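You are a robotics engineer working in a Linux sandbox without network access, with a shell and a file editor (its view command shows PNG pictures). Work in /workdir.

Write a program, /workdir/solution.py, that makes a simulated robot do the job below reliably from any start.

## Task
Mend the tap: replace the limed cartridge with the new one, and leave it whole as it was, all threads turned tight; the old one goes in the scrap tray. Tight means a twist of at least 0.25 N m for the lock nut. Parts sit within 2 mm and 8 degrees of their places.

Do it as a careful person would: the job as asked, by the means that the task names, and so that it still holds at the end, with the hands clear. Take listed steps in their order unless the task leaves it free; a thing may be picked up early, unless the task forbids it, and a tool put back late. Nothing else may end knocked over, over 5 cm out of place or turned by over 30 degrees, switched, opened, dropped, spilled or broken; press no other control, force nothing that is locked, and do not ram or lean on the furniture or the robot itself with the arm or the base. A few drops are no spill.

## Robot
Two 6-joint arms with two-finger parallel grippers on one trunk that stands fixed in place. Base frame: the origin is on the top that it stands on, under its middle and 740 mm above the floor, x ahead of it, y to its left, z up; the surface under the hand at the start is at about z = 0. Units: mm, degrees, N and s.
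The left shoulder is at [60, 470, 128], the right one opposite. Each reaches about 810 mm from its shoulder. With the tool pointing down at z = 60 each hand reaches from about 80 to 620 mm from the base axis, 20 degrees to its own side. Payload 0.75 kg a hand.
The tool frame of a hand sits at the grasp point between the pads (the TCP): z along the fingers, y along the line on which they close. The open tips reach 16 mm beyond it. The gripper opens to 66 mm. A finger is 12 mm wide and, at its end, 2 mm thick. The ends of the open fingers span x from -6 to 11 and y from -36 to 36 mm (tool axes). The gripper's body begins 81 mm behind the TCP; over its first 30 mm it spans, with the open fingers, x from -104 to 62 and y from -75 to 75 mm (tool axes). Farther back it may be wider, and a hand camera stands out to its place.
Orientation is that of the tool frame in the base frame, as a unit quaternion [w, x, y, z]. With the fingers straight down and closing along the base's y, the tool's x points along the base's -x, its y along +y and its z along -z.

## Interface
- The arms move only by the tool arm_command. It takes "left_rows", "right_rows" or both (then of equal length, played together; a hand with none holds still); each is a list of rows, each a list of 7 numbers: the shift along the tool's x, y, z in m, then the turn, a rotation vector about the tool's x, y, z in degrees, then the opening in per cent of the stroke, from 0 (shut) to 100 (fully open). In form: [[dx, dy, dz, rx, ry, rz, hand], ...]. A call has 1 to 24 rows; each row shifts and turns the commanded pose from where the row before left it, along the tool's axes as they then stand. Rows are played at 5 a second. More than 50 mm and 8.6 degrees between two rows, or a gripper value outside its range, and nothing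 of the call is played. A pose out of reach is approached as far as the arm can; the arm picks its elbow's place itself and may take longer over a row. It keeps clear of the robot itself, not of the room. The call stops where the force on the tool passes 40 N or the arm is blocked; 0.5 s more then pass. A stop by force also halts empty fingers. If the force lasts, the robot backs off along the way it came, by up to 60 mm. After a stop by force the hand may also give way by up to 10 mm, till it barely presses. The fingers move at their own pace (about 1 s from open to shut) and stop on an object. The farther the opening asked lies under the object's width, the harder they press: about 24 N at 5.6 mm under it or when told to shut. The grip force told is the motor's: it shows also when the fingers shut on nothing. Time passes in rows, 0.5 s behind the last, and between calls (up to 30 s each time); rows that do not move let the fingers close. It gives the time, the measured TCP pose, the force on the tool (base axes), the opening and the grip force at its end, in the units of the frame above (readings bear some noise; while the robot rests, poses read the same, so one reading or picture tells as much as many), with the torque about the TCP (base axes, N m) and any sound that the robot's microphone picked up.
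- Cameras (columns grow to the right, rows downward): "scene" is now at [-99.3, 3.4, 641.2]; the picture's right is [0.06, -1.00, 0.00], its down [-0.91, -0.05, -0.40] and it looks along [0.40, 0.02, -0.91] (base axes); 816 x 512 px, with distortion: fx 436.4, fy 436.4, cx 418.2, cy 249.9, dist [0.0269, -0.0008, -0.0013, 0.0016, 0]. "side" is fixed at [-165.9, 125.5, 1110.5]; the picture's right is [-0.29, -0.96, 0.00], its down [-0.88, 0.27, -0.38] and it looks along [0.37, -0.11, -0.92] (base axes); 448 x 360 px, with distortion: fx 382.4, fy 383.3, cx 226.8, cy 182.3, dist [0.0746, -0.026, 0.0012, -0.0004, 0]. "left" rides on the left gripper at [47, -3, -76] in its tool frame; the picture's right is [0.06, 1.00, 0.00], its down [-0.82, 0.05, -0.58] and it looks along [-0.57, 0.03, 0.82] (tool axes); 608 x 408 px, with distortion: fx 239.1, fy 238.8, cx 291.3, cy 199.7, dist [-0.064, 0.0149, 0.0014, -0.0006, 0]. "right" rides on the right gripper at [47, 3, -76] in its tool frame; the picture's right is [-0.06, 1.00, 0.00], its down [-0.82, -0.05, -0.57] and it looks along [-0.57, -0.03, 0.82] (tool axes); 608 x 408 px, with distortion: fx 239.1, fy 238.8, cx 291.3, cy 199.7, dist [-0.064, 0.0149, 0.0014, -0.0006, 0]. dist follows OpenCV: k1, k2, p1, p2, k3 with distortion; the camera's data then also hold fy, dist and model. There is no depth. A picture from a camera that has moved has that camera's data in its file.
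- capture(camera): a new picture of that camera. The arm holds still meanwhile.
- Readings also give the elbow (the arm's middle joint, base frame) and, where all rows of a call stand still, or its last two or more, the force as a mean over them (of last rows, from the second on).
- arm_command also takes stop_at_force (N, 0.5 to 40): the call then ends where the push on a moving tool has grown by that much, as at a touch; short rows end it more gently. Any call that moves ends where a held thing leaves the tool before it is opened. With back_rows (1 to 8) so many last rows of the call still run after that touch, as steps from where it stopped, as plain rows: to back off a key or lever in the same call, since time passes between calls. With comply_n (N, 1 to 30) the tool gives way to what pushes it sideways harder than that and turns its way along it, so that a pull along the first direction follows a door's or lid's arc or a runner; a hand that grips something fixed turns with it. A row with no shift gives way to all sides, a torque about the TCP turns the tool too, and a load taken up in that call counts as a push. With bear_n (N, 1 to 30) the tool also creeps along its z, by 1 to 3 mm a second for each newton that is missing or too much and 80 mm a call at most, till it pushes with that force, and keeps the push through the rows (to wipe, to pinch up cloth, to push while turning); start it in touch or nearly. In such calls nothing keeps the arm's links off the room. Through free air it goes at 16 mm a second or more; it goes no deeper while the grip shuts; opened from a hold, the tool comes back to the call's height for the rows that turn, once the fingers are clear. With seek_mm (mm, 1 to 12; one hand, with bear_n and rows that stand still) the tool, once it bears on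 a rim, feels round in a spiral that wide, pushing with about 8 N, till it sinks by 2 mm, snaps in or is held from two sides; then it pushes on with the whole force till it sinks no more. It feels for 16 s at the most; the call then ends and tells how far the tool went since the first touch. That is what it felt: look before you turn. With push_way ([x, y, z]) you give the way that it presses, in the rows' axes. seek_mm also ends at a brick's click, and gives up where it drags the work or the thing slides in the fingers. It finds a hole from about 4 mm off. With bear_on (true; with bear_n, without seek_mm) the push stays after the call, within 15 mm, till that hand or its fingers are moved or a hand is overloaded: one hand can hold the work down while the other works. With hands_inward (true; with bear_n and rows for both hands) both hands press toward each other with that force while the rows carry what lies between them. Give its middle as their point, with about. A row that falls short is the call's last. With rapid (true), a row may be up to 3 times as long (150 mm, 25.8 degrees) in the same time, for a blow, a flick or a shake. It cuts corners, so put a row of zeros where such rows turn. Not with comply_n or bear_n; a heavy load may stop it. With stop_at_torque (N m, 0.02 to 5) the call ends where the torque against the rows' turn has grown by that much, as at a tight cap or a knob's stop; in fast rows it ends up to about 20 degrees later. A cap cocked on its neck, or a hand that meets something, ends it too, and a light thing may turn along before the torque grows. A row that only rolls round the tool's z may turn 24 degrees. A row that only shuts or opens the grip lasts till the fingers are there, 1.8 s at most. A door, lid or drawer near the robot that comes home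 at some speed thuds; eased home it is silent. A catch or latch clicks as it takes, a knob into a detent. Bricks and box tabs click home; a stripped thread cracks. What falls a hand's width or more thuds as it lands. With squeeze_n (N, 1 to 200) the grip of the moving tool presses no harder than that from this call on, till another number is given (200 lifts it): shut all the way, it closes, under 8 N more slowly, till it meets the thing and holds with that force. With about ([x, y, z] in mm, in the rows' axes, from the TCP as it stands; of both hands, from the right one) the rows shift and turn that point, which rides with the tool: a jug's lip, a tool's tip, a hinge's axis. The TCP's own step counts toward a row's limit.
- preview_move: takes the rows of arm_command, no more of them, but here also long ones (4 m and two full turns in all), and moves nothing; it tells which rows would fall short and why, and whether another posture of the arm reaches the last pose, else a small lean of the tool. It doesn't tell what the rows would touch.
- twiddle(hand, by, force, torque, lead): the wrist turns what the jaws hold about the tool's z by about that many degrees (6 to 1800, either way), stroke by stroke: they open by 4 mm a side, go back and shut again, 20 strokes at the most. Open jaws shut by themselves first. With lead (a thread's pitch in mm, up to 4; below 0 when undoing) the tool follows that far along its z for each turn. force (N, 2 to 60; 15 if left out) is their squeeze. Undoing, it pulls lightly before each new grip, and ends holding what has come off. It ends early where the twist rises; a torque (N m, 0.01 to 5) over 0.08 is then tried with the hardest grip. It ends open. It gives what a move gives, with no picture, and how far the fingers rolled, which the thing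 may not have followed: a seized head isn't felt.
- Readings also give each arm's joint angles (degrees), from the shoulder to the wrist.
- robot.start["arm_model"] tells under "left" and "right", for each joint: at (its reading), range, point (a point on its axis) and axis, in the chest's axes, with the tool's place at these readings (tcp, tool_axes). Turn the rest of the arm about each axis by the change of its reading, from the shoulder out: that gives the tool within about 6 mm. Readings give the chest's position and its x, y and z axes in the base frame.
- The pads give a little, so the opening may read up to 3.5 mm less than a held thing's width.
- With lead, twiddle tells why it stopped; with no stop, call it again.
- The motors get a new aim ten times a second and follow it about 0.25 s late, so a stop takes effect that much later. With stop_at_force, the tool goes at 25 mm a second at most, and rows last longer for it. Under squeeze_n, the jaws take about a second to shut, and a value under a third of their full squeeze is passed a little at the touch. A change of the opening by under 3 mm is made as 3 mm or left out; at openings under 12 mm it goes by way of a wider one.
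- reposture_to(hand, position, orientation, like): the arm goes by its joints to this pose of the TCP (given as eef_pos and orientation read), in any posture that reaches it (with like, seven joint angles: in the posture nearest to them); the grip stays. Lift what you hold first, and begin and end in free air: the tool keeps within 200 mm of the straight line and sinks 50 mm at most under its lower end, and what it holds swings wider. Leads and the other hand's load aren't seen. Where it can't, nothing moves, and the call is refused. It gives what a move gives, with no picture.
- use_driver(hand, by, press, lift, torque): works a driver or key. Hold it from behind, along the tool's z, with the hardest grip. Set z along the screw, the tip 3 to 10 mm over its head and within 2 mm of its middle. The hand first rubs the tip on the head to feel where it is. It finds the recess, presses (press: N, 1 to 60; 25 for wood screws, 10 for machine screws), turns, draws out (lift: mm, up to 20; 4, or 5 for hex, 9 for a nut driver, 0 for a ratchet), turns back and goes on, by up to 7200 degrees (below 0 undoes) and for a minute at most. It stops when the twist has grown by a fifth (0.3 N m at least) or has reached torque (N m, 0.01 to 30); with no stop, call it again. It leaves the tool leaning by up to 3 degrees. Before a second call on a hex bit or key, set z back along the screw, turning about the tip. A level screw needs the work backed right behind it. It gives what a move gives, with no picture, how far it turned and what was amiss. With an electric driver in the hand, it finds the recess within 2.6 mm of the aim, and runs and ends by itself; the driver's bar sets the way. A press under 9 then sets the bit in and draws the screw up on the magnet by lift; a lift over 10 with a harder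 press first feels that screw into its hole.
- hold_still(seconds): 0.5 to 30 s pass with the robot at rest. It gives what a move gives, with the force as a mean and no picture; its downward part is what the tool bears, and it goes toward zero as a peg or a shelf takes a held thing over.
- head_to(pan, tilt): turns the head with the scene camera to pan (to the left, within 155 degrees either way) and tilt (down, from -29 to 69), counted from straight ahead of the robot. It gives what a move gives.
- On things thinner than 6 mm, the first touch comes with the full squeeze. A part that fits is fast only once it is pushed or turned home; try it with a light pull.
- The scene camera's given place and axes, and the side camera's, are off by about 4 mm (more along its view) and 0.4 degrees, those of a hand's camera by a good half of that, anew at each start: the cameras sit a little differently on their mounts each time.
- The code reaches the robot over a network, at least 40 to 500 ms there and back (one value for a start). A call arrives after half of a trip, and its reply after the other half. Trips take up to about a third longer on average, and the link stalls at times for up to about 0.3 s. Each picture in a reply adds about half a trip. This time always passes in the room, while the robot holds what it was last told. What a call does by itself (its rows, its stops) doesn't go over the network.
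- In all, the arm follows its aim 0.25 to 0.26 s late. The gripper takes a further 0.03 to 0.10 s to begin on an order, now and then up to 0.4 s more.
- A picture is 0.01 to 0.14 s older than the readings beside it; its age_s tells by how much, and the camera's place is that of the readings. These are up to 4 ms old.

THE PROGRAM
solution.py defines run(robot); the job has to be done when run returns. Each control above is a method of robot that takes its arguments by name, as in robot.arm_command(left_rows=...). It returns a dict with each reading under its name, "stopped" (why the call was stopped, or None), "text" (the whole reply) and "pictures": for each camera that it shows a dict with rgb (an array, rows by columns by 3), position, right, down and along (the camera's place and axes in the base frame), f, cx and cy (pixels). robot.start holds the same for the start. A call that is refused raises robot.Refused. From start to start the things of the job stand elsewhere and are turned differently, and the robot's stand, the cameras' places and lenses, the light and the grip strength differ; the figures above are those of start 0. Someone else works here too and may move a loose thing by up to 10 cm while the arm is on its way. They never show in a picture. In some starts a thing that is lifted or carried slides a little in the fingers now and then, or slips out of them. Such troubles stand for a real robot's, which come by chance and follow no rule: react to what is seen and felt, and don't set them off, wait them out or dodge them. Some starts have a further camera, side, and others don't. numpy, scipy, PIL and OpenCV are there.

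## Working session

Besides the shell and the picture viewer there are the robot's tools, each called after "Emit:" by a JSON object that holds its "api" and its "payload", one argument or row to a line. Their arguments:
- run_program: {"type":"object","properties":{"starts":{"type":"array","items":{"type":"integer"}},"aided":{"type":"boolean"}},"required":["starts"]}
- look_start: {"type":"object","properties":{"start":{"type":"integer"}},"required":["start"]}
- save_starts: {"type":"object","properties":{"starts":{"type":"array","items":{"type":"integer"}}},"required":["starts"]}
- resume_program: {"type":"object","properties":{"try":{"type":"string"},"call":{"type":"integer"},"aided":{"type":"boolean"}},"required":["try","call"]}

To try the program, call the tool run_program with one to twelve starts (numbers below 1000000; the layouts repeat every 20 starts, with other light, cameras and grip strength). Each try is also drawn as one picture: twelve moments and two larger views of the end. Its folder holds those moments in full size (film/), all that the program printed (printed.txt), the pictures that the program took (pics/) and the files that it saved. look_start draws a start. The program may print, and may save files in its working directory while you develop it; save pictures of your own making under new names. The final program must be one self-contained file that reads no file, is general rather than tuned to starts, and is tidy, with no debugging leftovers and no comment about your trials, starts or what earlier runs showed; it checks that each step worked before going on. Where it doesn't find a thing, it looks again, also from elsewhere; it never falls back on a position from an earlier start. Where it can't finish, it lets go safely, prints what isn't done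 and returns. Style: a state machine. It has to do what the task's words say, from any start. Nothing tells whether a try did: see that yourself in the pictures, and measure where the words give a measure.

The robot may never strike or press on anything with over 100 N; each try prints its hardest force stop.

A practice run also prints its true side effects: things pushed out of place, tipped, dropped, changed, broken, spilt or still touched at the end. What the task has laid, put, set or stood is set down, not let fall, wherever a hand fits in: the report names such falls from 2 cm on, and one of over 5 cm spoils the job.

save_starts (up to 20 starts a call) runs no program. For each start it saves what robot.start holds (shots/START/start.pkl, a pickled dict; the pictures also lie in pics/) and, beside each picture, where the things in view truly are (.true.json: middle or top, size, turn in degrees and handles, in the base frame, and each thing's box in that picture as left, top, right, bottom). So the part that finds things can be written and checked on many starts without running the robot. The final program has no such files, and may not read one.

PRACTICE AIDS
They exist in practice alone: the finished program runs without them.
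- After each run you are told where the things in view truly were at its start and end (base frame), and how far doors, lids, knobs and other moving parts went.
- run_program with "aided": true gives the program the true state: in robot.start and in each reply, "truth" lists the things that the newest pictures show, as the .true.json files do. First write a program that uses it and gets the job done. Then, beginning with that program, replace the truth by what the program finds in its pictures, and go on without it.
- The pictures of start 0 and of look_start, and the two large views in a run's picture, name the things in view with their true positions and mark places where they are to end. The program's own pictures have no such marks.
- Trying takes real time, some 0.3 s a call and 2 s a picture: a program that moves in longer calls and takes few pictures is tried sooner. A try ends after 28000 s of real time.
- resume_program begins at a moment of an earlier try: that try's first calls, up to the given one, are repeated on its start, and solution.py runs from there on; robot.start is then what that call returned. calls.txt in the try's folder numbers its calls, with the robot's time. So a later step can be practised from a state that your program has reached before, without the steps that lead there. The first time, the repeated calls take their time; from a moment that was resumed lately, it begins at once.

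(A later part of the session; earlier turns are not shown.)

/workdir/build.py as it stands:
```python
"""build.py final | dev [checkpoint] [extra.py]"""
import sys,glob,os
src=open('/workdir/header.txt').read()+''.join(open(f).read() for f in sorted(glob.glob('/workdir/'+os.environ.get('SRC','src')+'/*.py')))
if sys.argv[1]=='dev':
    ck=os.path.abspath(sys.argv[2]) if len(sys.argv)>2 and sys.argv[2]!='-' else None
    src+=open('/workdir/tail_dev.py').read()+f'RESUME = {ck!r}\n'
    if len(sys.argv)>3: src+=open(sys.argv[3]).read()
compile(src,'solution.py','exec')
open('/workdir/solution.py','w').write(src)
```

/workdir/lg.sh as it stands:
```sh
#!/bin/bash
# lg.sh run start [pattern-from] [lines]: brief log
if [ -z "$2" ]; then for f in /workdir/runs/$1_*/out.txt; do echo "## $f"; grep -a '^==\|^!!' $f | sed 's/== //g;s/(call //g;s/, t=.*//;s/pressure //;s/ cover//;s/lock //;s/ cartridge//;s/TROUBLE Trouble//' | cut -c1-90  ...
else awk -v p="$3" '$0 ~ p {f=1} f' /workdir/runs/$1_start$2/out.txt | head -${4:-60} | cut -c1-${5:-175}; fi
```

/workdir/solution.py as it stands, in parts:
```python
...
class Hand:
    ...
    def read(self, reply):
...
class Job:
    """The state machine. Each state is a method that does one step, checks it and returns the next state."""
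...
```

```bash
cd /workdir && ls -d runs/0{58,60,61,66,69,70}_* | wc -l; cat runs/0{58,60,61,66,69,70}_*/printed.txt | grep -a Setback | grep -av dropped | sort | uniq -c | sort -rn; ./lg.sh 070 630 '== survey' 40 150 | grep -a calibrate;  ./lg.sh 070 630 '== fit new' 130 150 | sed 's/  */ /g;s/{.*//' | grep -av ' l2 \[' | head -70
```

```text
60
     10 Setback: the new cartridge has to be taken anew.
      9 Setback: the lever has yet to be stood up.
      8 Setback: the fingers missed the limed cartridge.
      8 Setback: the dome cover is not to be found.
      7 Setback: the lever is not to be found.
      7 Setback: the fingers missed the lock nut.
      7 Setback: something is in the way to the new cartridge.
      5 Setback: the lever slipped.
      4 Setback: the pressure ring is no longer where it was.
      4 Setback: the new cartridge has yet to be stood up.
      4 Setback: the lock nut is not to be found.
      4 Setback: the lock nut is no longer where it was.
      4 Setback: the dome cover slipped.
      4 Setback: the dome cover is no longer where it was.
      2 Setback: the new cartridge slipped.
      2 Setback: the new cartridge is not to be found.
      2 Setback: the new cartridge does not go on.
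      2 Setback: the lock nut slipped.
      2 Setback: the lock nut has yet to be stood up.
      2 Setback: the fingers missed the pressure ring.
      2 Setback: the dome cover has to be taken anew.
      2 Setback: the cartridge came up with the ring.
      1 Setback: the pressure ring does not go on.
      1 Setback: the lock nut has to be taken anew.
      1 Setback: the limed cartridge is no longer where it was.
      1 Setback: the lever is no longer where it was.
      1 Setback: the lever does not go on.
      1 Setback: the dome cover has yet to be stood up.
      1 Setback: the dome cover does not go on.
      1 Setback: a place is out of reach.
      calibrate 1 0.20 [335.5 169. 0.][0. 0.] y0.1 off=[-1.87 -0.18  0.12  3.48  2.51  1.05]
      calibrate 2 0.27 [332.9 168.6 0.][0. 0.] y0.3 off=[-2.    0.13 -0.28  3.94  3.03  1.2 ]
      calibrate 3 0.28 [329.7 171.8 0.][0. 0.] y0.4 off=[-1.35 -0.27  0.18  3.35  3.25  1.99]
      calibrate 4 0.27 [329.2 169.8 0.][0. 0.] y0.6 off=[-1.46 -0.19  0.09  3.7   3.16  1.99]
      calibrate 5 0.28 [329.4 169.6 0.][0. 0.] y0.5 off=[-1.53 -0.21  0.12  3.77  3.11  1.86]
      calibrate 6 0.28 [329.4 169.8 0.][0. 0.] y0.5 off=[-1.55 -0.17  0.06  3.78  3.17  1.81]
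== fit new cartridge (call 698, t=1226)
 [699] l24 [-49.3 -16.3 181.6][-0.6 -0.1] y-49.1 F=[-3 4 -2] Mz=0.04 w=22.5 
 [700] l24 [-1.3 0.9 183.5][-0.6 -0.2] y-179.5 F=[-5 5 -4] Mz=0.04 w=22.5 
 [702] LOOK cartridge=[ 9.9 2.4 161. ]/141.0/t2
 sight_cartridge new cartridge: [1. -0.9 63.7][-0.3 1.1] y-48.8 
== park new cartridge (call 702, t=1238)
 [704] LOOK cartridge=[ 10.9 2.4 161. ]/142.0/t1
 sight_cartridge new cartridge: None 
 [705] l24 [-94.7 -88.3 182.7][1.2 1.] y-58.5 F=[-2 6 -4] Mz=-0.06 w=22.5 
 [706] l3 [-102.6 -96. 182.6][1.4 1.] y-48.6 F=[-1 6 -2] Mz=-0.07 w=22.5 
 [707] l10 sforce=12 [-101.2 -96. 74.6][1.4 0.4] y-47.6 F=[ 1 -1 2] Mz=-0.04 w=22.5 
 [714] l1 opening=40.6 [-101.8 -96.9 61.7][1.1 0.] y-47.3 F=[0 1 1] Mz=-0.04 w=40.7 
 [715] l13 [-103.1 -96. 177.8][1. 0.4] y-47.6 F=[-1 0 -3] Mz=-0.05 w=40.7 
!! TROUBLE Trouble the new cartridge has to be taken anew
== recover new cartridge (call 715, t=1266)
 [716] l1 opening=54.7 [-104. -96.3 179.2][0.8 0.3] y-47.7 F=[ 0 1 -3] Mz=0.04 w=54.5 
== search_table new cartridge (call 716, t=1267)
 [717] l1 opening=66 [-103.5 -97.1 181.2][0.9 0.2] y-47.7 F=[ 0 1 -2] Mz=0.04 w=65.5 
 [718] l24 [-61.8 -97. 185.4][0. -0.5] y-178.4 F=[-2 6 -2] Mz=0.02 w=65.5 
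 [720] LOOK cartridge=[-94.1 -93.6 40. ]/-86.0/t0
 sight_cartridge new cartridge: [-102.8 -94.5 -1.5][-0.3 -0.8] y4.6 
 sight_fallen new cartridge: None 
 identify tipped 0/0 [-103.1 -95.4 -1.5][0. 0.] y4.6
 [721] l1 opening=66 [-61.4 -97.4 185.8][0.1 -0.6] y-178.4 F=[-3 5 -2] Mz=0.06 w=65.5 
 [722] l14 [-111.5 -121.8 184.6][0.5 -0.4] y-108.7 F=[0 0 0] Mz=-0.09 w=65.5 
 [724] LOOK cartridge=[-94.1 -93.6 40. ]/-86.0/t0
 sight_cartridge new cartridge: [-102.7 -95. -0.5][-0.2 -0.4] y5.4 
 sight_fallen new cartridge: None 
 identify tipped 0/0 [-102.9 -95.5 -0.5][0. 0.] y5.4
== fetch new cartridge (call 724, t=1283)
 [725] l1 opening=66 [-111.6 -122.1 184.4][0.5 -0.4] y-108.7 F=[-1 2 0] Mz=-0.04 w=65.5 
 [726] l12 [-129.7 -97.8 182.7][-0. 0.2] y-174.8 F=[ 2 -6 2] Mz=0.02 w=65.5 
 [728] LOOK cartridge=[-94.1 -93.6 40. ]/-86.0/t0
 sight_cartridge new cartridge: [-102.7 -94.7 -0.9][-0.1 -0.5] y4.5 
 [730] l5 sforce=12 [-103.9 -96.9 117.7][-0.1 -0.3] y-175.8 F=[ 0 -1 2] Mz=0.01 w=65.5 
 [732] LOOK cartridge=[-94.1 -93.6 40. ]/-86.0/t0
 sight_cartridge new cartridge: [-102.5 -95.3 -1.5][-0.7 -0.5] y4.7 
 [733] l1 opening=40.6 [-104.5 -96.1 115.7][-0.1 -0.2] y-175.8 F=[-1 0 1] Mz=0.08 w=40.7 
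 [734] l2 sforce=12 [-105.7 -95.5 98.5][-0.1 -0.] y-175.6 F=[1 0 2] Mz=-0.07 w=40.7 
 [736] LOOK cartridge=[-94.1 -93.6 40. ]/-86.0/t0
 sight_cartridge new cartridge: [-102.4 -95.2 -1.4][-0.6 -0.5] y4.9 
 [737] l5 sforce=12 [-103.5 -95.8 68.6][0.1 0.1] y-175.0 F=[ 1 -2 1] Mz=-0.04 w=40.7 
 [740] l1 opening=0 [-104.3 -93.1 60.8][-0.2 0.9] y-174.6 F=[ 0 0 -1] Mz=-0.01 w=23.0 
 [741] l13 [-105.4 -92.4 177.9][-0.2 1.6] y-174.7 F=[-1 0 -3] Mz=0.05 w=23.0 
== fit new cartridge (call 741, t=1311)
 [742] l6 [-1.3 0.4 184.7][-0.3 -0.6] y-179.0 F=[ 4 -5 2] Mz=0.05 w=23.0 
 [744] LOOK cartridge=[ 8.9 1.4 162. ]/-90.0/t4
 sight_cartridge new cartridge: [1.7 2.7 64.2][-2.8 -2.8] y-173.2 
 [745] l3 [-0.3 -0.4 181.6][-2.9 2.] y-173.1 F=[-4 5 -3] Mz=-0.06 w=23.0 
 [746] l2 sforce=12 [1.9 0. 176.2][-3.2 2.6] y-172.7 F=[0 0 1] Mz=-0.04 w=23.0 
 [747] l4 sforce=12 [1.6 -1.9 161.6][-3.2 2.6] y-173.0 F=[1 0 2] Mz=0.03 w=23.0 
 [752] l23 bear_n=1.8 [0.6 -2.2 147.4][-3.1 2.7] y-173.3 F=[-1 1 1] Mz=-0.02 w=23.0 
 [755] l23 bear_n=1.8 [-0.6 -0.2 146.9][-3.2 3.6] y-174.0 F=[1 0 5] Mz=-0.08 w=22.8 
 [758] l23 bear_n=1.8 [0.2 0.5 146.6][-2.9 3.5] y-174.3 F=[0 0 4] Mz=-0.05 w=22.8 
 [761] l23 bear_n=1.8 [-0.7 0.3 146.4][-3.1 3.8] y-174.2 F=[2 0 3] Mz=-0.12 w=22.8 
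 [764] l23 bear_n=1.8 [-1.2 1.4 146.5][-3.5 4.] y-174.3 F=[0 0 1] Mz=-0.1 w=22.8 
 [767] l23 bear_n=1.8 [-1.1 0.9 146.4][-3.2 3.9] y-174.3 F=[-1 2 1] Mz=-0.06 w=22.8 
 [770] l23 bear_n=1.8 [-0.4 -0.2 146.1][-3. 3.7] y-174.2 F=[ 2 -2 6] Mz=-0.09 w=22.8 
 [773] l5 [-2.2 1.3 172.5][-3.8 4.6] y-173.9 F=[-1 0 -5] Mz=0.01 w=22.8 
== park new cartridge (call 773, t=1374)
 [775] LOOK cartridge=[ 6.9 4.4 152. ]/-84.0/t5
 sight_cartridge new cartridge: [5.2 -2.7 64.8][-8. 3.4] y177.5 
 [777] l6 [-100.1 -94. 182.9][-7.7 -2.7] y178.5 F=[-2 6 -2] Mz=-0.07 w=22.8 
 [778] l10 sforce=12 [-98.6 -96.5 77.4][-8.1 -3.9] y178.7 F=[ 0 -1 2] Mz=0.01 w=22.8 
 [787] l1 opening=40.6 [-98.4 -94.7 60.6][-8.2 -3.3] y178.7 F=[0 0 0] Mz=0.0 w=40.7 
 [788] l13 [-100.1 -94.9 178.5][-8.3 -3.] y178.9 F=[ 1 1 -3] Mz=-0.1 w=40.7 
!! TROUBLE Trouble the new cartridge does not go on
== recover new cartridge (call 788, t=1399)
 [789] l1 opening=54.7 [-100.6 -95.3 179.][-8.3 -3.] y178.8 F=[ 0 0 -4] Mz=-0.05 w=54.7 
== search_table new cartridge (call 789, t=1400)
```

```bash
cd /workdir && rm -rf src_v12 && cp -r src src_v12 && python3 build.py final && cat > unused.py <<'E'
import ast,re,collections
s=open('solution.py').read(); t=ast.parse(s)
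uses=collections.Counter()
for n in ast.walk(t):
    if isinstance(n,ast.Name) and isinstance(n.ctx,ast.Load): uses[n.id]+=1
    if isinstance(n,ast.Attribute) and isinstance(n.ctx,ast.Load): uses[n.attr]+=1
for n in ast.walk(t):
    if isinstance(n,(ast.FunctionDef,ast.ClassDef)) and not uses[n.name] and not n.name.startswith('__'): print('def',n.name)
    if isinstance(n,ast.Attribute) and isinstance(n.ctx,ast.Store) and not uses[n.attr]: print('attr',n.attr)
    if isinstance(n,ast.FunctionDef):
        loads={m.id for m in ast.walk(n) if isinstance(m,ast.Name) and isinstance(m.ctx,ast.Load)}
        stores={m.id for m in ast.walk(n) if isinstance(m,ast.Name) and isinstance(m.ctx,ast.Store)}|{a.arg for a in n.args.args}
        u=stores-loads-{'_','self'}
        if u: print('local',n.name,u)
        shadow=stores&{m.name for m in t.body if isinstance(m,ast.FunctionDef)}
        if shadow: print('shadow',n.name,shadow)
for n in t.body:
    if isinstance(n,ast.Assign):
        for m in n.targets:
            if isinstance(m,ast.Name) and not uses[m.id]: print('const',m.id)
    if isinstance(n,(ast.Import,ast.ImportFrom)):
        for a in n.names:
            if not uses[a.asname or a.name]: print('import',a.name)
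E
python3 unused.py; awk 'length>120' solution.py
cat > x_swap.py <<'E'
_survey = Job.survey
def survey(job):
    if job.table.tap[1, 3] < 45:
        job.helper, job.worker = job.hands; job.hand = job.worker; print('RIGHT WORKER')
    return _survey(job)
Job.survey = survey
E
python3 build.py dev - x_swap.py
```

```text
shadow find_leaflet {'turned'}
local play {'reached'}
shadow lower {'behind'}
local tighten {'stroke'}
```

Emit:
{"api": "run_program", "payload": {
  "starts": [704,711,715,719,712,713,714,716,717,718,701,709],
  "aided": true
}}

```text
start 704: the program ran to its end; ended at 965 s after 550 calls; force stops 0; side effects: none; picture: runs/074_start704/film.png
truly, at the start (base frame, mm): cartridge middle [414.0, 127.0, 40.0], turned 58.0 degrees; dome cover middle [338.0, 20.0, 95.0], turned -90.0 degrees; tap lever middle [304.0, 20.0, 132.0], turned -90.0 degrees; scrap tray top [236.0, -158.0, 4.0], turned -121.0 degrees; scrap tray middle [236.0, -158.0, 15.0], turned -121.0 degrees; leaflet middle [606.0, 2.0, 133.0], turned -101.0 degrees
truly, at the end (base frame, mm): cartridge middle [338.0, 20.0, 93.0], turned -90.0 degrees; pressure ring middle [338.0, 20.0, 99.0], turned -87.0 degrees; dome cover middle [337.0, 20.0, 95.0], turned -90.0 degrees; tap lever middle [304.0, 20.0, 132.0], turned -90.0 degrees; limed cartridge middle [236.0, -163.0, 44.0], turned -90.0 degrees; scrap tray top [236.0, -158.0, 4.0], turned -121.0 degrees; toilet roll middle [518.0, -600.0, 49.0], turned -11.0 degrees; scrap tray middle [236.0, -158.0, 15.0], turned -121.0 degrees; airer arm middle [598.0, -320.0, 6.0], turned 6.0 degrees
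RIGHT WORKER
The lever is on the table.
The dome cover is on the table.
The lock nut is on the table.
The pressure ring is on the table.
The limed cartridge is in the tray.
Setback: the new cartridge is out of reach.
The new cartridge is on the tap.
The pressure ring is on the tap.
Setback: the lock nut is no longer where it was.
Setback: the lock nut has to be taken anew.
The lock nut is on the tap.
The dome cover is on the tap.
The lever is on the tap.
The tap is mended.

start 711: the program ran to its end; ended at 2019 s after 764 calls; force stops 0; side effects: mx nut on the floor; picture: runs/074_start711/film.png
truly, at the start (base frame, mm): cartridge middle [344.0, 105.0, 40.0], turned -157.0 degrees; dome cover middle [338.0, 20.0, 95.0], turned -90.0 degrees; tap lever middle [304.0, 20.0, 132.0], turned -90.0 degrees; scrap tray top [277.0, -183.0, 4.0], turned -122.0 degrees; scrap tray middle [277.0, -183.0, 15.0], turned -122.0 degrees; leaflet middle [545.0, 4.0, 133.0], turned -72.0 degrees
truly, at the end (base frame, mm): cartridge middle [344.0, 105.0, 40.0], turned -157.0 degrees; pressure ring middle [338.0, 20.0, 100.0], turned -90.0 degrees; dome cover middle [421.0, -240.0, 19.0], turned -90.0 degrees; tap lever middle [144.0, -73.0, 17.0], turned -94.0 degrees; limed cartridge middle [338.0, 20.0, 93.0], turned -90.0 degrees; scrap tray top [279.0, -185.0, 4.0], turned -122.0 degrees; toilet roll middle [518.0, -600.0, 49.0], turned -11.0 degrees; scrap tray middle [279.0, -185.0, 15.0], turned -122.0 degrees; airer arm middle [598.0, -320.0, 6.0], turned 6.0 degrees
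RIGHT WORKER
The lever is on the table.
The dome cover is on the table.
Setback: the lock nut slipped.
Setback: the lock nut is not to be found.
Setback: the fingers missed the lock nut.
Setback: the lock nut is not to be found.
Setback: the fingers missed the lock nut.
Setback: the fingers missed the lock nut.
Setback: the lock nut is not to be found.
Setback: the fingers missed the lock nut.
Setback: the fingers missed the lock nut.
Setback: the lock nut is not to be found.
Setback: the fingers missed the lock nut.
Setback: the fingers missed the lock nut.
Not done: lock nut to the table, pressure ring to the table, limed cartridge to the tray, new cartridge to the tap, pressure ring to the tap, lock nut to the tap, dome cover to the tap, lever to the tap.

start 715: the program ran to its end; ended at 1290 s after 610 calls; force stops 0; side effects: none; picture: runs/074_start715/film.png
truly, at the start (base frame, mm): cartridge middle [189.0, 105.0, 40.0], turned 149.0 degrees; dome cover middle [238.0, 20.0, 95.0], turned -90.0 degrees; tap lever middle [204.0, 20.0, 132.0], turned -90.0 degrees; scrap tray top [206.0, -158.0, 4.0], turned -127.0 degrees; scrap tray middle [206.0, -158.0, 15.0], turned -127.0 degrees; leaflet middle [477.0, 121.0, 133.0], turned -104.0 degrees; airer arm middle [498.0, -320.0, 6.0], turned 6.0 degrees
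truly, at the end (base frame, mm): cartridge middle [238.0, 20.0, 93.0], turned -90.0 degrees; dome cover middle [238.0, 20.0, 95.0], turned -90.0 degrees; tap lever middle [204.0, 21.0, 132.0], turned -90.0 degrees; limed cartridge middle [207.0, -160.0, 44.0], turned -85.0 degrees; scrap tray top [206.0, -159.0, 4.0], turned -127.0 degrees; toilet roll middle [418.0, -600.0, 49.0], turned -11.0 degrees; airer arm middle [498.0, -320.0, 6.0], turned 6.0 degrees; scrap tray middle [206.0, -159.0, 15.0], turned -127.0 degrees; leaflet middle [484.0, 122.0, 133.0], turned -102.0 degrees
RIGHT WORKER
Setback: the lever slipped.
The lever is on the table.
Setback: the dome cover slipped.
The dome cover is on the table.
The lock nut is on the table.
The pressure ring is on the table.
The limed cartridge is in the tray.
Setback: the new cartridge has to be taken anew.
The new cartridge is on the tap.
The pressure ring is on the tap.
Setback: the lock nut is no longer where it was.
The lock nut is on the tap.
The dome cover is on the tap.
Setback: the fingers ran into the lever.
Setback: the lever lay too close to its neighbour.
The lever is on the tap.
The tap is mended.

start 719: the program ran to its end; ended at 976 s after 497 calls; force stops 0; side effects: none; picture: runs/074_start719/film.png
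truly, at the start (base frame, mm): cartridge middle [216.0, 109.0, 40.0], turned -117.0 degrees; dome cover middle [288.0, 20.0, 95.0], turned -90.0 degrees; tap lever middle [254.0, 20.0, 132.0], turned -90.0 degrees; scrap tray top [174.0, -204.0, 4.0], turned -102.0 degrees; scrap tray middle [174.0, -204.0, 15.0], turned -102.0 degrees; leaflet middle [571.0, 116.0, 133.0], turned -86.0 degrees; airer arm middle [548.0, -320.0, 6.0], turned 6.0 degrees
truly, at the end (base frame, mm): cartridge middle [288.0, 20.0, 93.0], turned -90.0 degrees; dome cover middle [288.0, 21.0, 95.0], turned -89.0 degrees; tap lever middle [254.0, 20.0, 132.0], turned -90.0 degrees; limed cartridge middle [176.0, -208.0, 44.0], turned -89.0 degrees; scrap tray top [174.0, -203.0, 4.0], turned -102.0 degrees; toilet roll middle [468.0, -600.0, 49.0], turned -11.0 degrees; airer arm middle [548.0, -320.0, 6.0], turned 6.0 degrees; scrap tray middle [174.0, -203.0, 15.0], turned -102.0 degrees
RIGHT WORKER
The lever is on the table.
The dome cover is on the table.
The lock nut is on the table.
Setback: the pressure ring slipped.
The pressure ring is on the table.
The limed cartridge is in the tray.
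Setback: the new cartridge has to be taken anew.
The new cartridge is on the tap.
The pressure ring is on the tap.
The lock nut is on the tap.
The dome cover is on the tap.
The lever is on the tap.
The tap is mended.

start 712: the program ran to its end; ended at 828 s after 469 calls; force stops 0; side effects: none; picture: runs/074_start712/film.png
truly, at the start (base frame, mm): cartridge middle [82.0, 215.0, 40.0], turned 89.0 degrees; dome cover middle [238.0, 120.0, 95.0], turned -90.0 degrees; tap lever middle [204.0, 120.0, 132.0], turned -90.0 degrees; scrap tray top [168.0, -110.0, 4.0], turned -97.0 degrees; toilet roll middle [418.0, -500.0, 49.0], turned -11.0 degrees; leaflet middle [507.0, 131.0, 133.0], turned -102.0 degrees; airer arm middle [498.0, -220.0, 6.0], turned 6.0 degrees
truly, at the end (base frame, mm): cartridge middle [238.0, 120.0, 93.0], turned -90.0 degrees; dome cover middle [237.0, 120.0, 95.0], turned -91.0 degrees; tap lever middle [204.0, 120.0, 132.0], turned -90.0 degrees; limed cartridge middle [173.0, -112.0, 44.0], turned -95.0 degrees; scrap tray top [168.0, -110.0, 4.0], turned -97.0 degrees; toilet roll middle [418.0, -500.0, 49.0], turned -11.0 degrees; airer arm middle [498.0, -220.0, 6.0], turned 6.0 degrees; leaflet middle [507.0, 131.0, 133.0], turned -102.0 degrees
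The lever is on the table.
The dome cover is on the table.
The lock nut is on the table.
The pressure ring is on the table.
The limed cartridge is in the tray.
The new cartridge is on the tap.
The pressure ring is on the tap.
The lock nut is on the tap.
The dome cover is on the tap.
The lever is on the tap.
The tap is mended.

start 713: the program ran to its end; ended at 880 s after 434 calls; force stops 0; side effects: none; picture: runs/074_start713/film.png
truly, at the start (base frame, mm): cartridge middle [221.0, 274.0, 40.0], turned -34.0 degrees; dome cover middle [338.0, 120.0, 95.0], turned -90.0 degrees; tap lever middle [304.0, 120.0, 132.0], turned -90.0 degrees; scrap tray top [172.0, -59.0, 4.0], turned -84.0 degrees; toilet roll middle [518.0, -500.0, 49.0], turned -11.0 degrees
truly, at the end (base frame, mm): cartridge middle [338.0, 120.0, 93.0], turned -90.0 degrees; dome cover middle [337.0, 121.0, 95.0], turned -91.0 degrees; tap lever middle [304.0, 120.0, 132.0], turned -90.0 degrees; limed cartridge middle [173.0, -56.0, 44.0], turned -89.0 degrees; scrap tray top [172.0, -59.0, 4.0], turned -84.0 degrees; toilet roll middle [518.0, -500.0, 49.0], turned -11.0 degrees
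The lever is on the table.
The dome cover is on the table.
The lock nut is on the table.
The pressure ring is on the table.
The limed cartridge is in the tray.
The new cartridge is on the tap.
The pressure ring is on the tap.
The lock nut is on the tap.
The dome cover is on the tap.
The lever is on the tap.
The tap is mended.

start 714: the program ran to its end; ended at 747 s after 424 calls; force stops 0; side effects: none; picture: runs/074_start714/film.png
truly, at the start (base frame, mm): cartridge middle [400.0, 49.0, 40.0], turned -55.0 degrees; dome cover middle [338.0, 170.0, 95.0], turned -90.0 degrees; tap lever middle [304.0, 170.0, 132.0], turned -90.0 degrees; scrap tray top [207.0, -9.0, 4.0], turned -116.0 degrees; toilet roll middle [518.0, -450.0, 49.0], turned -11.0 degrees; leaflet middle [589.0, 233.0, 133.0], turned -97.0 degrees; scrap tray middle [207.0, -9.0, 15.0], turned -116.0 degrees
truly, at the end (base frame, mm): cartridge middle [338.0, 170.0, 93.0], turned -90.0 degrees; dome cover middle [338.0, 170.0, 95.0], turned -90.0 degrees; tap lever middle [304.0, 171.0, 132.0], turned -90.0 degrees; limed cartridge middle [204.0, -11.0, 44.0], turned -90.0 degrees; scrap tray top [207.0, -9.0, 4.0], turned -116.0 degrees; toilet roll middle [518.0, -450.0, 49.0], turned -11.0 degrees; leaflet middle [589.0, 233.0, 133.0], turned -97.0 degrees
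The lever is on the table.
The dome cover is on the table.
The lock nut is on the table.
The pressure ring is on the table.
The limed cartridge is in the tray.
The new cartridge is on the tap.
The pressure ring is on the tap.
The lock nut is on the tap.
The dome cover is on the tap.
The lever is on the tap.
The tap is mended.

start 716: the program ran to its end; ended at 957 s after 522 calls; force stops 0; side effects: none; picture: runs/074_start716/film.png
truly, at the start (base frame, mm): cartridge middle [303.0, 162.0, 40.0], turned 114.0 degrees; dome cover middle [288.0, 20.0, 95.0], turned -90.0 degrees; tap lever middle [254.0, 20.0, 132.0], turned -90.0 degrees; scrap tray top [208.0, -261.0, 4.0], turned -78.0 degrees; scrap tray middle [208.0, -261.0, 15.0], turned -78.0 degrees; leaflet middle [520.0, -36.0, 133.0], turned -111.0 degrees
truly, at the end (base frame, mm): cartridge middle [288.0, 20.0, 93.0], turned -91.0 degrees; dome cover middle [288.0, 20.0, 95.0], turned -90.0 degrees; tap lever middle [254.0, 21.0, 132.0], turned -91.0 degrees; limed cartridge middle [210.0, -258.0, 44.0], turned -90.0 degrees; scrap tray top [208.0, -261.0, 4.0], turned -78.0 degrees; toilet roll middle [468.0, -600.0, 49.0], turned -11.0 degrees; scrap tray middle [208.0, -261.0, 15.0], turned -78.0 degrees; airer arm middle [548.0, -320.0, 6.0], turned 6.0 degrees
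RIGHT WORKER
The lever is on the table.
The dome cover is on the table.
The lock nut is on the table.
The pressure ring is on the table.
The limed cartridge is in the tray.
Setback: the new cartridge is out of reach.
The new cartridge is on the tap.
The pressure ring is on the tap.
Setback: the lock nut has to be taken anew.
The lock nut is on the tap.
The dome cover is on the tap.
The lever is on the tap.
The tap is mended.

start 717: the program ran to its end; ended at 723 s after 432 calls; force stops 0; side effects: none; picture: runs/074_start717/film.png
truly, at the start (base frame, mm): cartridge middle [207.0, 380.0, 40.0], turned -162.0 degrees; dome cover middle [288.0, 170.0, 95.0], turned -90.0 degrees; tap lever middle [254.0, 170.0, 132.0], turned -90.0 degrees; scrap tray top [194.0, -15.0, 4.0], turned -96.0 degrees; leaflet middle [500.0, 221.0, 133.0], turned -93.0 degrees; toilet roll middle [468.0, -450.0, 49.0], turned -11.0 degrees
truly, at the end (base frame, mm): cartridge middle [288.0, 170.0, 93.0], turned -89.0 degrees; dome cover middle [288.0, 170.0, 95.0], turned -90.0 degrees; tap lever middle [254.0, 169.0, 132.0], turned -89.0 degrees; limed cartridge middle [195.0, -16.0, 44.0], turned -90.0 degrees; scrap tray top [194.0, -15.0, 4.0], turned -96.0 degrees; toilet roll middle [468.0, -450.0, 49.0], turned -11.0 degrees; leaflet middle [500.0, 221.0, 133.0], turned -93.0 degrees
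The lever is on the table.
The dome cover is on the table.
The lock nut is on the table.
The pressure ring is on the table.
The limed cartridge is in the tray.
The new cartridge is on the tap.
The pressure ring is on the tap.
The lock nut is on the tap.
The dome cover is on the tap.
The lever is on the tap.
The tap is mended.

start 718: the program ran to its end; ended at 2130 s after 1133 calls; force stops 0; side effects: none; picture: runs/074_start718/film.png
truly, at the start (base frame, mm): cartridge middle [312.0, 359.0, 40.0], turned -54.0 degrees; dome cover middle [288.0, 220.0, 95.0], turned -90.0 degrees; tap lever middle [254.0, 220.0, 132.0], turned -90.0 degrees; scrap tray top [284.0, -93.0, 4.0], turned -127.0 degrees; toilet roll middle [468.0, -400.0, 49.0], turned -11.0 degrees; leaflet middle [545.0, 284.0, 133.0], turned -75.0 degrees
truly, at the end (base frame, mm): cartridge middle [312.0, 359.0, 40.0], turned -54.0 degrees; pressure ring middle [384.0, 90.0, 5.0], turned -90.0 degrees; dome cover middle [287.0, 93.0, 19.0], turned -89.0 degrees; tap lever middle [173.0, 77.0, 17.0], turned -89.0 degrees; lock nut middle [119.0, 163.0, 15.0], turned -38.0 degrees; limed cartridge middle [179.0, -7.0, 40.0], turned -88.0 degrees; scrap tray top [284.0, -93.0, 4.0], turned -127.0 degrees; toilet roll middle [468.0, -400.0, 49.0], turned -11.0 degrees; leaflet middle [545.0, 284.0, 133.0], turned -75.0 degrees
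The lever is on the table.
Setback: the dome cover slipped.
The dome cover is on the table.
The lock nut is on the table.
The pressure ring is on the table.
Setback: the fingers missed the limed cartridge.
Setback: the fingers missed the limed cartridge.
Setback: neither hand reaches the tray.
Setback: neither hand reaches the tray.
Setback: neither hand reaches the tray.
Setback: neither hand reaches the tray.
Setback: neither hand reaches the tray.
Setback: neither hand reaches the tray.
Setback: neither hand reaches the tray.
Setback: neither hand reaches the tray.
Setback: neither hand reaches the tray.
Setback: neither hand reaches the tray.
Not done: limed cartridge to the tray, new cartridge to the tap, pressure ring to the tap, lock nut to the tap, dome cover to the tap, lever to the tap.

start 701: the program ran to its end; ended at 772 s after 465 calls; force stops 0; side effects: none; picture: runs/074_start701/film.png
truly, at the start (base frame, mm): cartridge middle [276.0, 255.0, 40.0], turned -128.0 degrees; dome cover middle [238.0, 120.0, 95.0], turned -90.0 degrees; tap lever middle [204.0, 120.0, 132.0], turned -90.0 degrees; scrap tray top [247.0, -105.0, 4.0], turned -116.0 degrees; toilet roll middle [418.0, -500.0, 49.0], turned -11.0 degrees; leaflet middle [469.0, 132.0, 133.0], turned -85.0 degrees; airer arm middle [498.0, -220.0, 6.0], turned 6.0 degrees
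truly, at the end (base frame, mm): cartridge middle [238.0, 120.0, 93.0], turned -89.0 degrees; dome cover middle [238.0, 121.0, 95.0], turned -89.0 degrees; tap lever middle [204.0, 119.0, 132.0], turned -89.0 degrees; limed cartridge middle [253.0, -107.0, 44.0], turned -90.0 degrees; scrap tray top [247.0, -105.0, 4.0], turned -116.0 degrees; toilet roll middle [418.0, -500.0, 49.0], turned -11.0 degrees; airer arm middle [498.0, -220.0, 6.0], turned 6.0 degrees; leaflet middle [469.0, 132.0, 133.0], turned -85.0 degrees
The lever is on the table.
The dome cover is on the table.
The lock nut is on the table.
The pressure ring is on the table.
The limed cartridge is in the tray.
The new cartridge is on the tap.
The pressure ring is on the tap.
The lock nut is on the tap.
The dome cover is on the tap.
The lever is on the tap.
The tap is mended.

start 709: the program ran to its end; ended at 774 s after 419 calls; force stops 0; side effects: none; picture: runs/074_start709/film.png
truly, at the start (base frame, mm): cartridge middle [340.0, 116.0, 40.0], turned 75.0 degrees; dome cover middle [238.0, 170.0, 95.0], turned -90.0 degrees; tap lever middle [204.0, 170.0, 132.0], turned -90.0 degrees; scrap tray top [231.0, -19.0, 4.0], turned -109.0 degrees; toilet roll middle [418.0, -450.0, 49.0], turned -11.0 degrees; leaflet middle [529.0, 116.0, 133.0], turned -87.0 degrees
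truly, at the end (base frame, mm): cartridge middle [238.0, 170.0, 93.0], turned -90.0 degrees; dome cover middle [238.0, 170.0, 95.0], turned -90.0 degrees; tap lever middle [204.0, 169.0, 132.0], turned -90.0 degrees; limed cartridge middle [234.0, -21.0, 44.0], turned -89.0 degrees; scrap tray top [231.0, -19.0, 4.0], turned -109.0 degrees; toilet roll middle [418.0, -450.0, 49.0], turned -11.0 degrees
The lever is on the table.
The dome cover is on the table.
The lock nut is on the table.
The pressure ring is on the table.
The limed cartridge is in the tray.
The new cartridge is on the tap.
The pressure ring is on the tap.
The lock nut is on the tap.
The dome cover is on the tap.
The lever is on the tap.
The tap is mended.
```

```bash
cd /workdir && ls && ./lg.sh 074 718 | head -100
```

```text
__pycache__
build.py
cams.pkl
dev.py
dev_old.py
dots.pkl
e10.py
e2.py
e3.py
e4.py
e5.py
e6.py
e7.py
e8.py
e9.py
ed1.py
ed2.py
ed3.py
ed4.py
ed5.py
fallen.pkl
fingers.pkl
forms.pkl
header.txt
ident.pkl
lg.sh
lib0.py
mkplan.py
mont.py
pics
plan.txt
plot.py
runs
shots
show.py
solution.py
solution_v11.py
solution_v6.py
src
src_old
src_v10
src_v11
src_v12
src_v2
src_v3
src_v4
src_v5
src_v6
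src_v7
src_v8
src_v9
start0
sv.py
t1.py
t10.py
t11.py
t12.py
t13.py
t14.py
t15.py
t16.py
t17.py
t18.py
t19.py
t2.py
t20.py
t21.py
t22.py
t23.py
t24.py
t25.py
t26.py
t27.py
t28.py
t29.py
t3.py
t30.py
t31.py
t32.py
t33.py
t34.py
t35.py
t36.py
t37.py
t38.py
t39.py
t4.py
t40.py
t41.py
t42.py
t43.py
t44.py
t45.py
t46.py
t47.py
t48.py
t49.py
t5.py
t50.py
t51.py
t52.py
t53.py
t54.py
t6.py
t60.py
t61.py
t62.py
t63.py
t7.py
t70.py
t71.py
t72.py
t8.py
t9.py
tail_dev.py
unused.py
v
vis.py
x1.py
x2.py
x3.py
x4.py
x_any.py
x_drop.py
x_edge.py
x_fall.py
x_high.py
x_hyst.py
x_press.py
x_right.py
x_sab.py
x_stop.py
x_str.py
x_swap.py
x_tap.py
x_tmp.py
== look_round lever (call 0, t=0)
      find_tray [283. -87. 0.][0. 0.] y54.0
      find_blue_cartridge [313.97 361.72   0.  ] 
== survey lever (call 0, t=0)
 [1] l15  [310.5 471.3 288.1][-0.5 -0.5] y-44.8 F=[ 0 -1  2] Mz=0.09 w=66.0  
 [3] l1 opening=66 [310.5 471.4 287.8][-0.6 -0.5] y-44.8 F=[-1  0  2] Mz=0.05 w=66.0  
  [5] LOOK tap lever=[254. 220. 132.]/-90.0/t3
 [6] r1 opening=66 [299.8 -469.7 324.][-1. 0.2] y0.2 F=[ 0 -1  1] Mz=0.0 w=66.0  
  [8] LOOK tap lever=[254. 220. 132.]/-90.0/t3
 [9] l17  [289.5 223.8 195.9][-0.3 0.9] y0.1 F=[-2  3 -2] Mz=-0.08 w=66.0  
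  [11] LOOK tap lever=[254. 220. 132.]/-90.0/t3
      calibrate 1 0.32 [288.4 223.1 0.][0. 0.] y0.2 off=[ 0.07 -0.06  0.26 -1.38 -0.45 -0.11]
 [12] l9  [252.4 259.9 187.9][10.9 -10.4] y-44.6 F=[ 3 -2  2] Mz=0.0 w=66.0  
  [14] LOOK tap lever=[254. 220. 132.]/-90.0/t3
      calibrate 2 0.48 [291.3 223.9 0.][0. 0.] y0.0 off=[ 0.44  0.19 -0.11 -2.11 -0.36  0.05]
 [15] l9  [291.1 223. 186.][0.1 0.2] y-90.3 F=[-4  3 -3] Mz=0.05 w=66.0  
  [17] LOOK tap lever=[254. 220. 132.]/-90.0/t3
      calibrate 3 0.48 [289.4 225.4 0.][0. 0.] y0.1 off=[ 0.79  0.06 -0.04 -2.31 -0.03  0.44]
 [18] l12  [325.8 259.9 188.2][-10.8 -10.8] y-134.8 F=[-2  0  0] Mz=-0.01 w=66.0  
  [20] LOOK tap lever=[254. 220. 132.]/-90.0/t3
      calibrate 4 0.53 [288.3 223.4 0.][0. 0.] y0.3 off=[ 0.62  0.18 -0.18 -1.89 -0.01  0.39]
 [21] l9  [266.8 223.2 212.3][5.1 0.4] y-179.7 F=[ 4 -4  2] Mz=0.09 w=66.0  
  [23] LOOK tap lever=[254. 220. 132.]/-90.0/t3
      calibrate 5 0.55 [288.6 223.6 0.][0. 0.] y0.2 off=[ 0.51  0.17 -0.1  -1.84 -0.1   0.24]
 [24] l3  [289.6 224.2 186.][-0.1 -0.] y-179.8 F=[-4  2 -2] Mz=0.05 w=66.0  
  [26] LOOK tap lever=[254. 220. 132.]/-90.0/t3
      calibrate 6 0.57 [288.9 223.7 0.][0. 0.] y0.2 off=[ 0.5  -0.01  0.19 -1.86 -0.38  0.22]
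== pull lever (call 26, t=38)
 [27] l1 opening=61 [2. 0.3 185.5][0.3 -0.2] y-179.8 F=[-4  3 -2] Mz=0.04 w=60.9  
 [28] l1  [-1.4 -0.3 172.3][-0. -0.] y-179.8 F=[-1  1  2] Mz=-0.07 w=60.9  
 [29] l4 sforce=12 [-1.6 -1.1 140.6][-0. -0.] y-179.8 F=[ 0 -1  2] Mz=0.04 w=60.9  
 [30] l2  [-1.7 -0.9 138.8][-0. -0.1] y-179.8 F=[0 0 2] Mz=0.0 w=60.9  
 [31] l2  [-1.2 -0.4 135.4][0.2 0.2] y-179.9 F=[1 0 1] Mz=-0.04 w=60.9  
 [32] l1 opening=0 [-1.1 -1.1 135.2][0.3 0.1] y180.0 F=[ 1 -1  0] Mz=0.03 w=42.8  
 [33] l6 sforce=16 [-2.4 0.2 159.][0.1 0.3] y180.0 F=[ 1  0 -4] Mz=0.04 w=42.8  
 [34] l3  [-1.8 -0.1 180.8][0. 0.3] y-180.0 F=[ 0  0 -4] Mz=-0.05 w=42.8  
== park lever (call 34, t=49)
  [36] LOOK tap lever=[-35.9  -2.7 179. ]/-90.0/t3
      sight_dots lever: [0.1 0. 19.9][0.3 0.] y-180.0
 [37] l7  [-85.2 -144.3 179.3][0.7 0.3] y179.6 F=[-2  6 -4] Mz=-0.07 w=42.8  
 [38] l13 sforce=12 [-84. -143.7 33.2][0.3 0.3] y-179.6 F=[0 0 1] Mz=-0.05 w=42.8  
 [39] l2  [-84.4 -143.9 30.3][0.3 0.] y-179.3 F=[0 1 1] Mz=-0.04 w=42.8  
 [40] l2  [-83.3 -144.4 27.1][0.5 -0.] y-179.3 F=[ 0 -2  0] Mz=-0.05 w=42.8  
 [41] l2  [-83.5 -144.7 25.4][0.5 -0.1] y-179.2 F=[ 0 -1  2] Mz=-0.09 w=42.8  
 [42] l2  [-83.6 -143.9 22.7][0.4 0.] y-179.2 F=[ 0 -2  0] Mz=-0.05 w=42.8  
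 [43] l2  [-83.5 -143.9 20.][0.4 0.1] y-179.2 F=[-1  1  1] Mz=-0.07 w=42.8  
 [44] l2  [-83.3 -144.4 19.5][0.5 -0.] y-179.2 F=[1 0 7] Mz=-0.08 w=42.8  
 [45] l2  [-83.1 -144.5 18.4][0.5 -0.2] y-179.1 F=[ 0 -2  9] Mz=-0.07 w=42.8  
 [46] l2  [-83. -144.5 18.3][0.5 -0.5] y-179.0 F=[-2  2 10] Mz=-0.09 w=42.8  
 [47] l1 opening=61 [-82.4 -145.3 18.2][0.6 -0.8] y-178.9 F=[ 1 -2  0] Mz=-0.02 w=60.9  
 [48] l17  [-81.9 -143.9 179.4][0.6 -0.5] y-178.5 F=[ 1 -1 -4] Mz=0.04 w=60.9  
== pull dome cover (call 48, t=74)
 [49] l1 opening=71 [-82.1 -143.7 180.][0.6 -0.5] y-178.6 F=[ 1 -1 -3] Mz=0.05 w=66.0  
 [50] l7  [-3.1 1.2 184.3][-0.1 -0.8] y-179.8 F=[ 2 -3  1] Mz=0.01 w=66.0  
 [51] l3  [-1.7 -0.5 150.1][-0.3 -0.1] y-179.8 F=[1 0 3] Mz=-0.05 w=66.0  
 [52] l5 sforce=12 [-1.3 -0.8 113.7][0.1 -0.1] y-179.9 F=[0 0 2] Mz=-0.01 w=66.0  
 [53] l2  [-1.9 0.3 110.6][0.2 0.3] y-179.9 F=[ 0 -1  3] Mz=-0.04 w=66.0  
 [54] l2  [-1.3 -0.5 107.9][0.2 0.3] y-179.9 F=[1 0 2] Mz=-0.05 w=66.0  
 [55] l1 opening=0 [-1. -0.6 107.9][0.3 0.3] y-179.9 F=[-2  2  1] Mz=0.03 w=53.0  
 [56] l8 sforce=16 [-0.9 -0.4 145.8][0.1 0.6] y-179.9 F=[ 0  0 -3] Mz=0.05 w=53.0  
```

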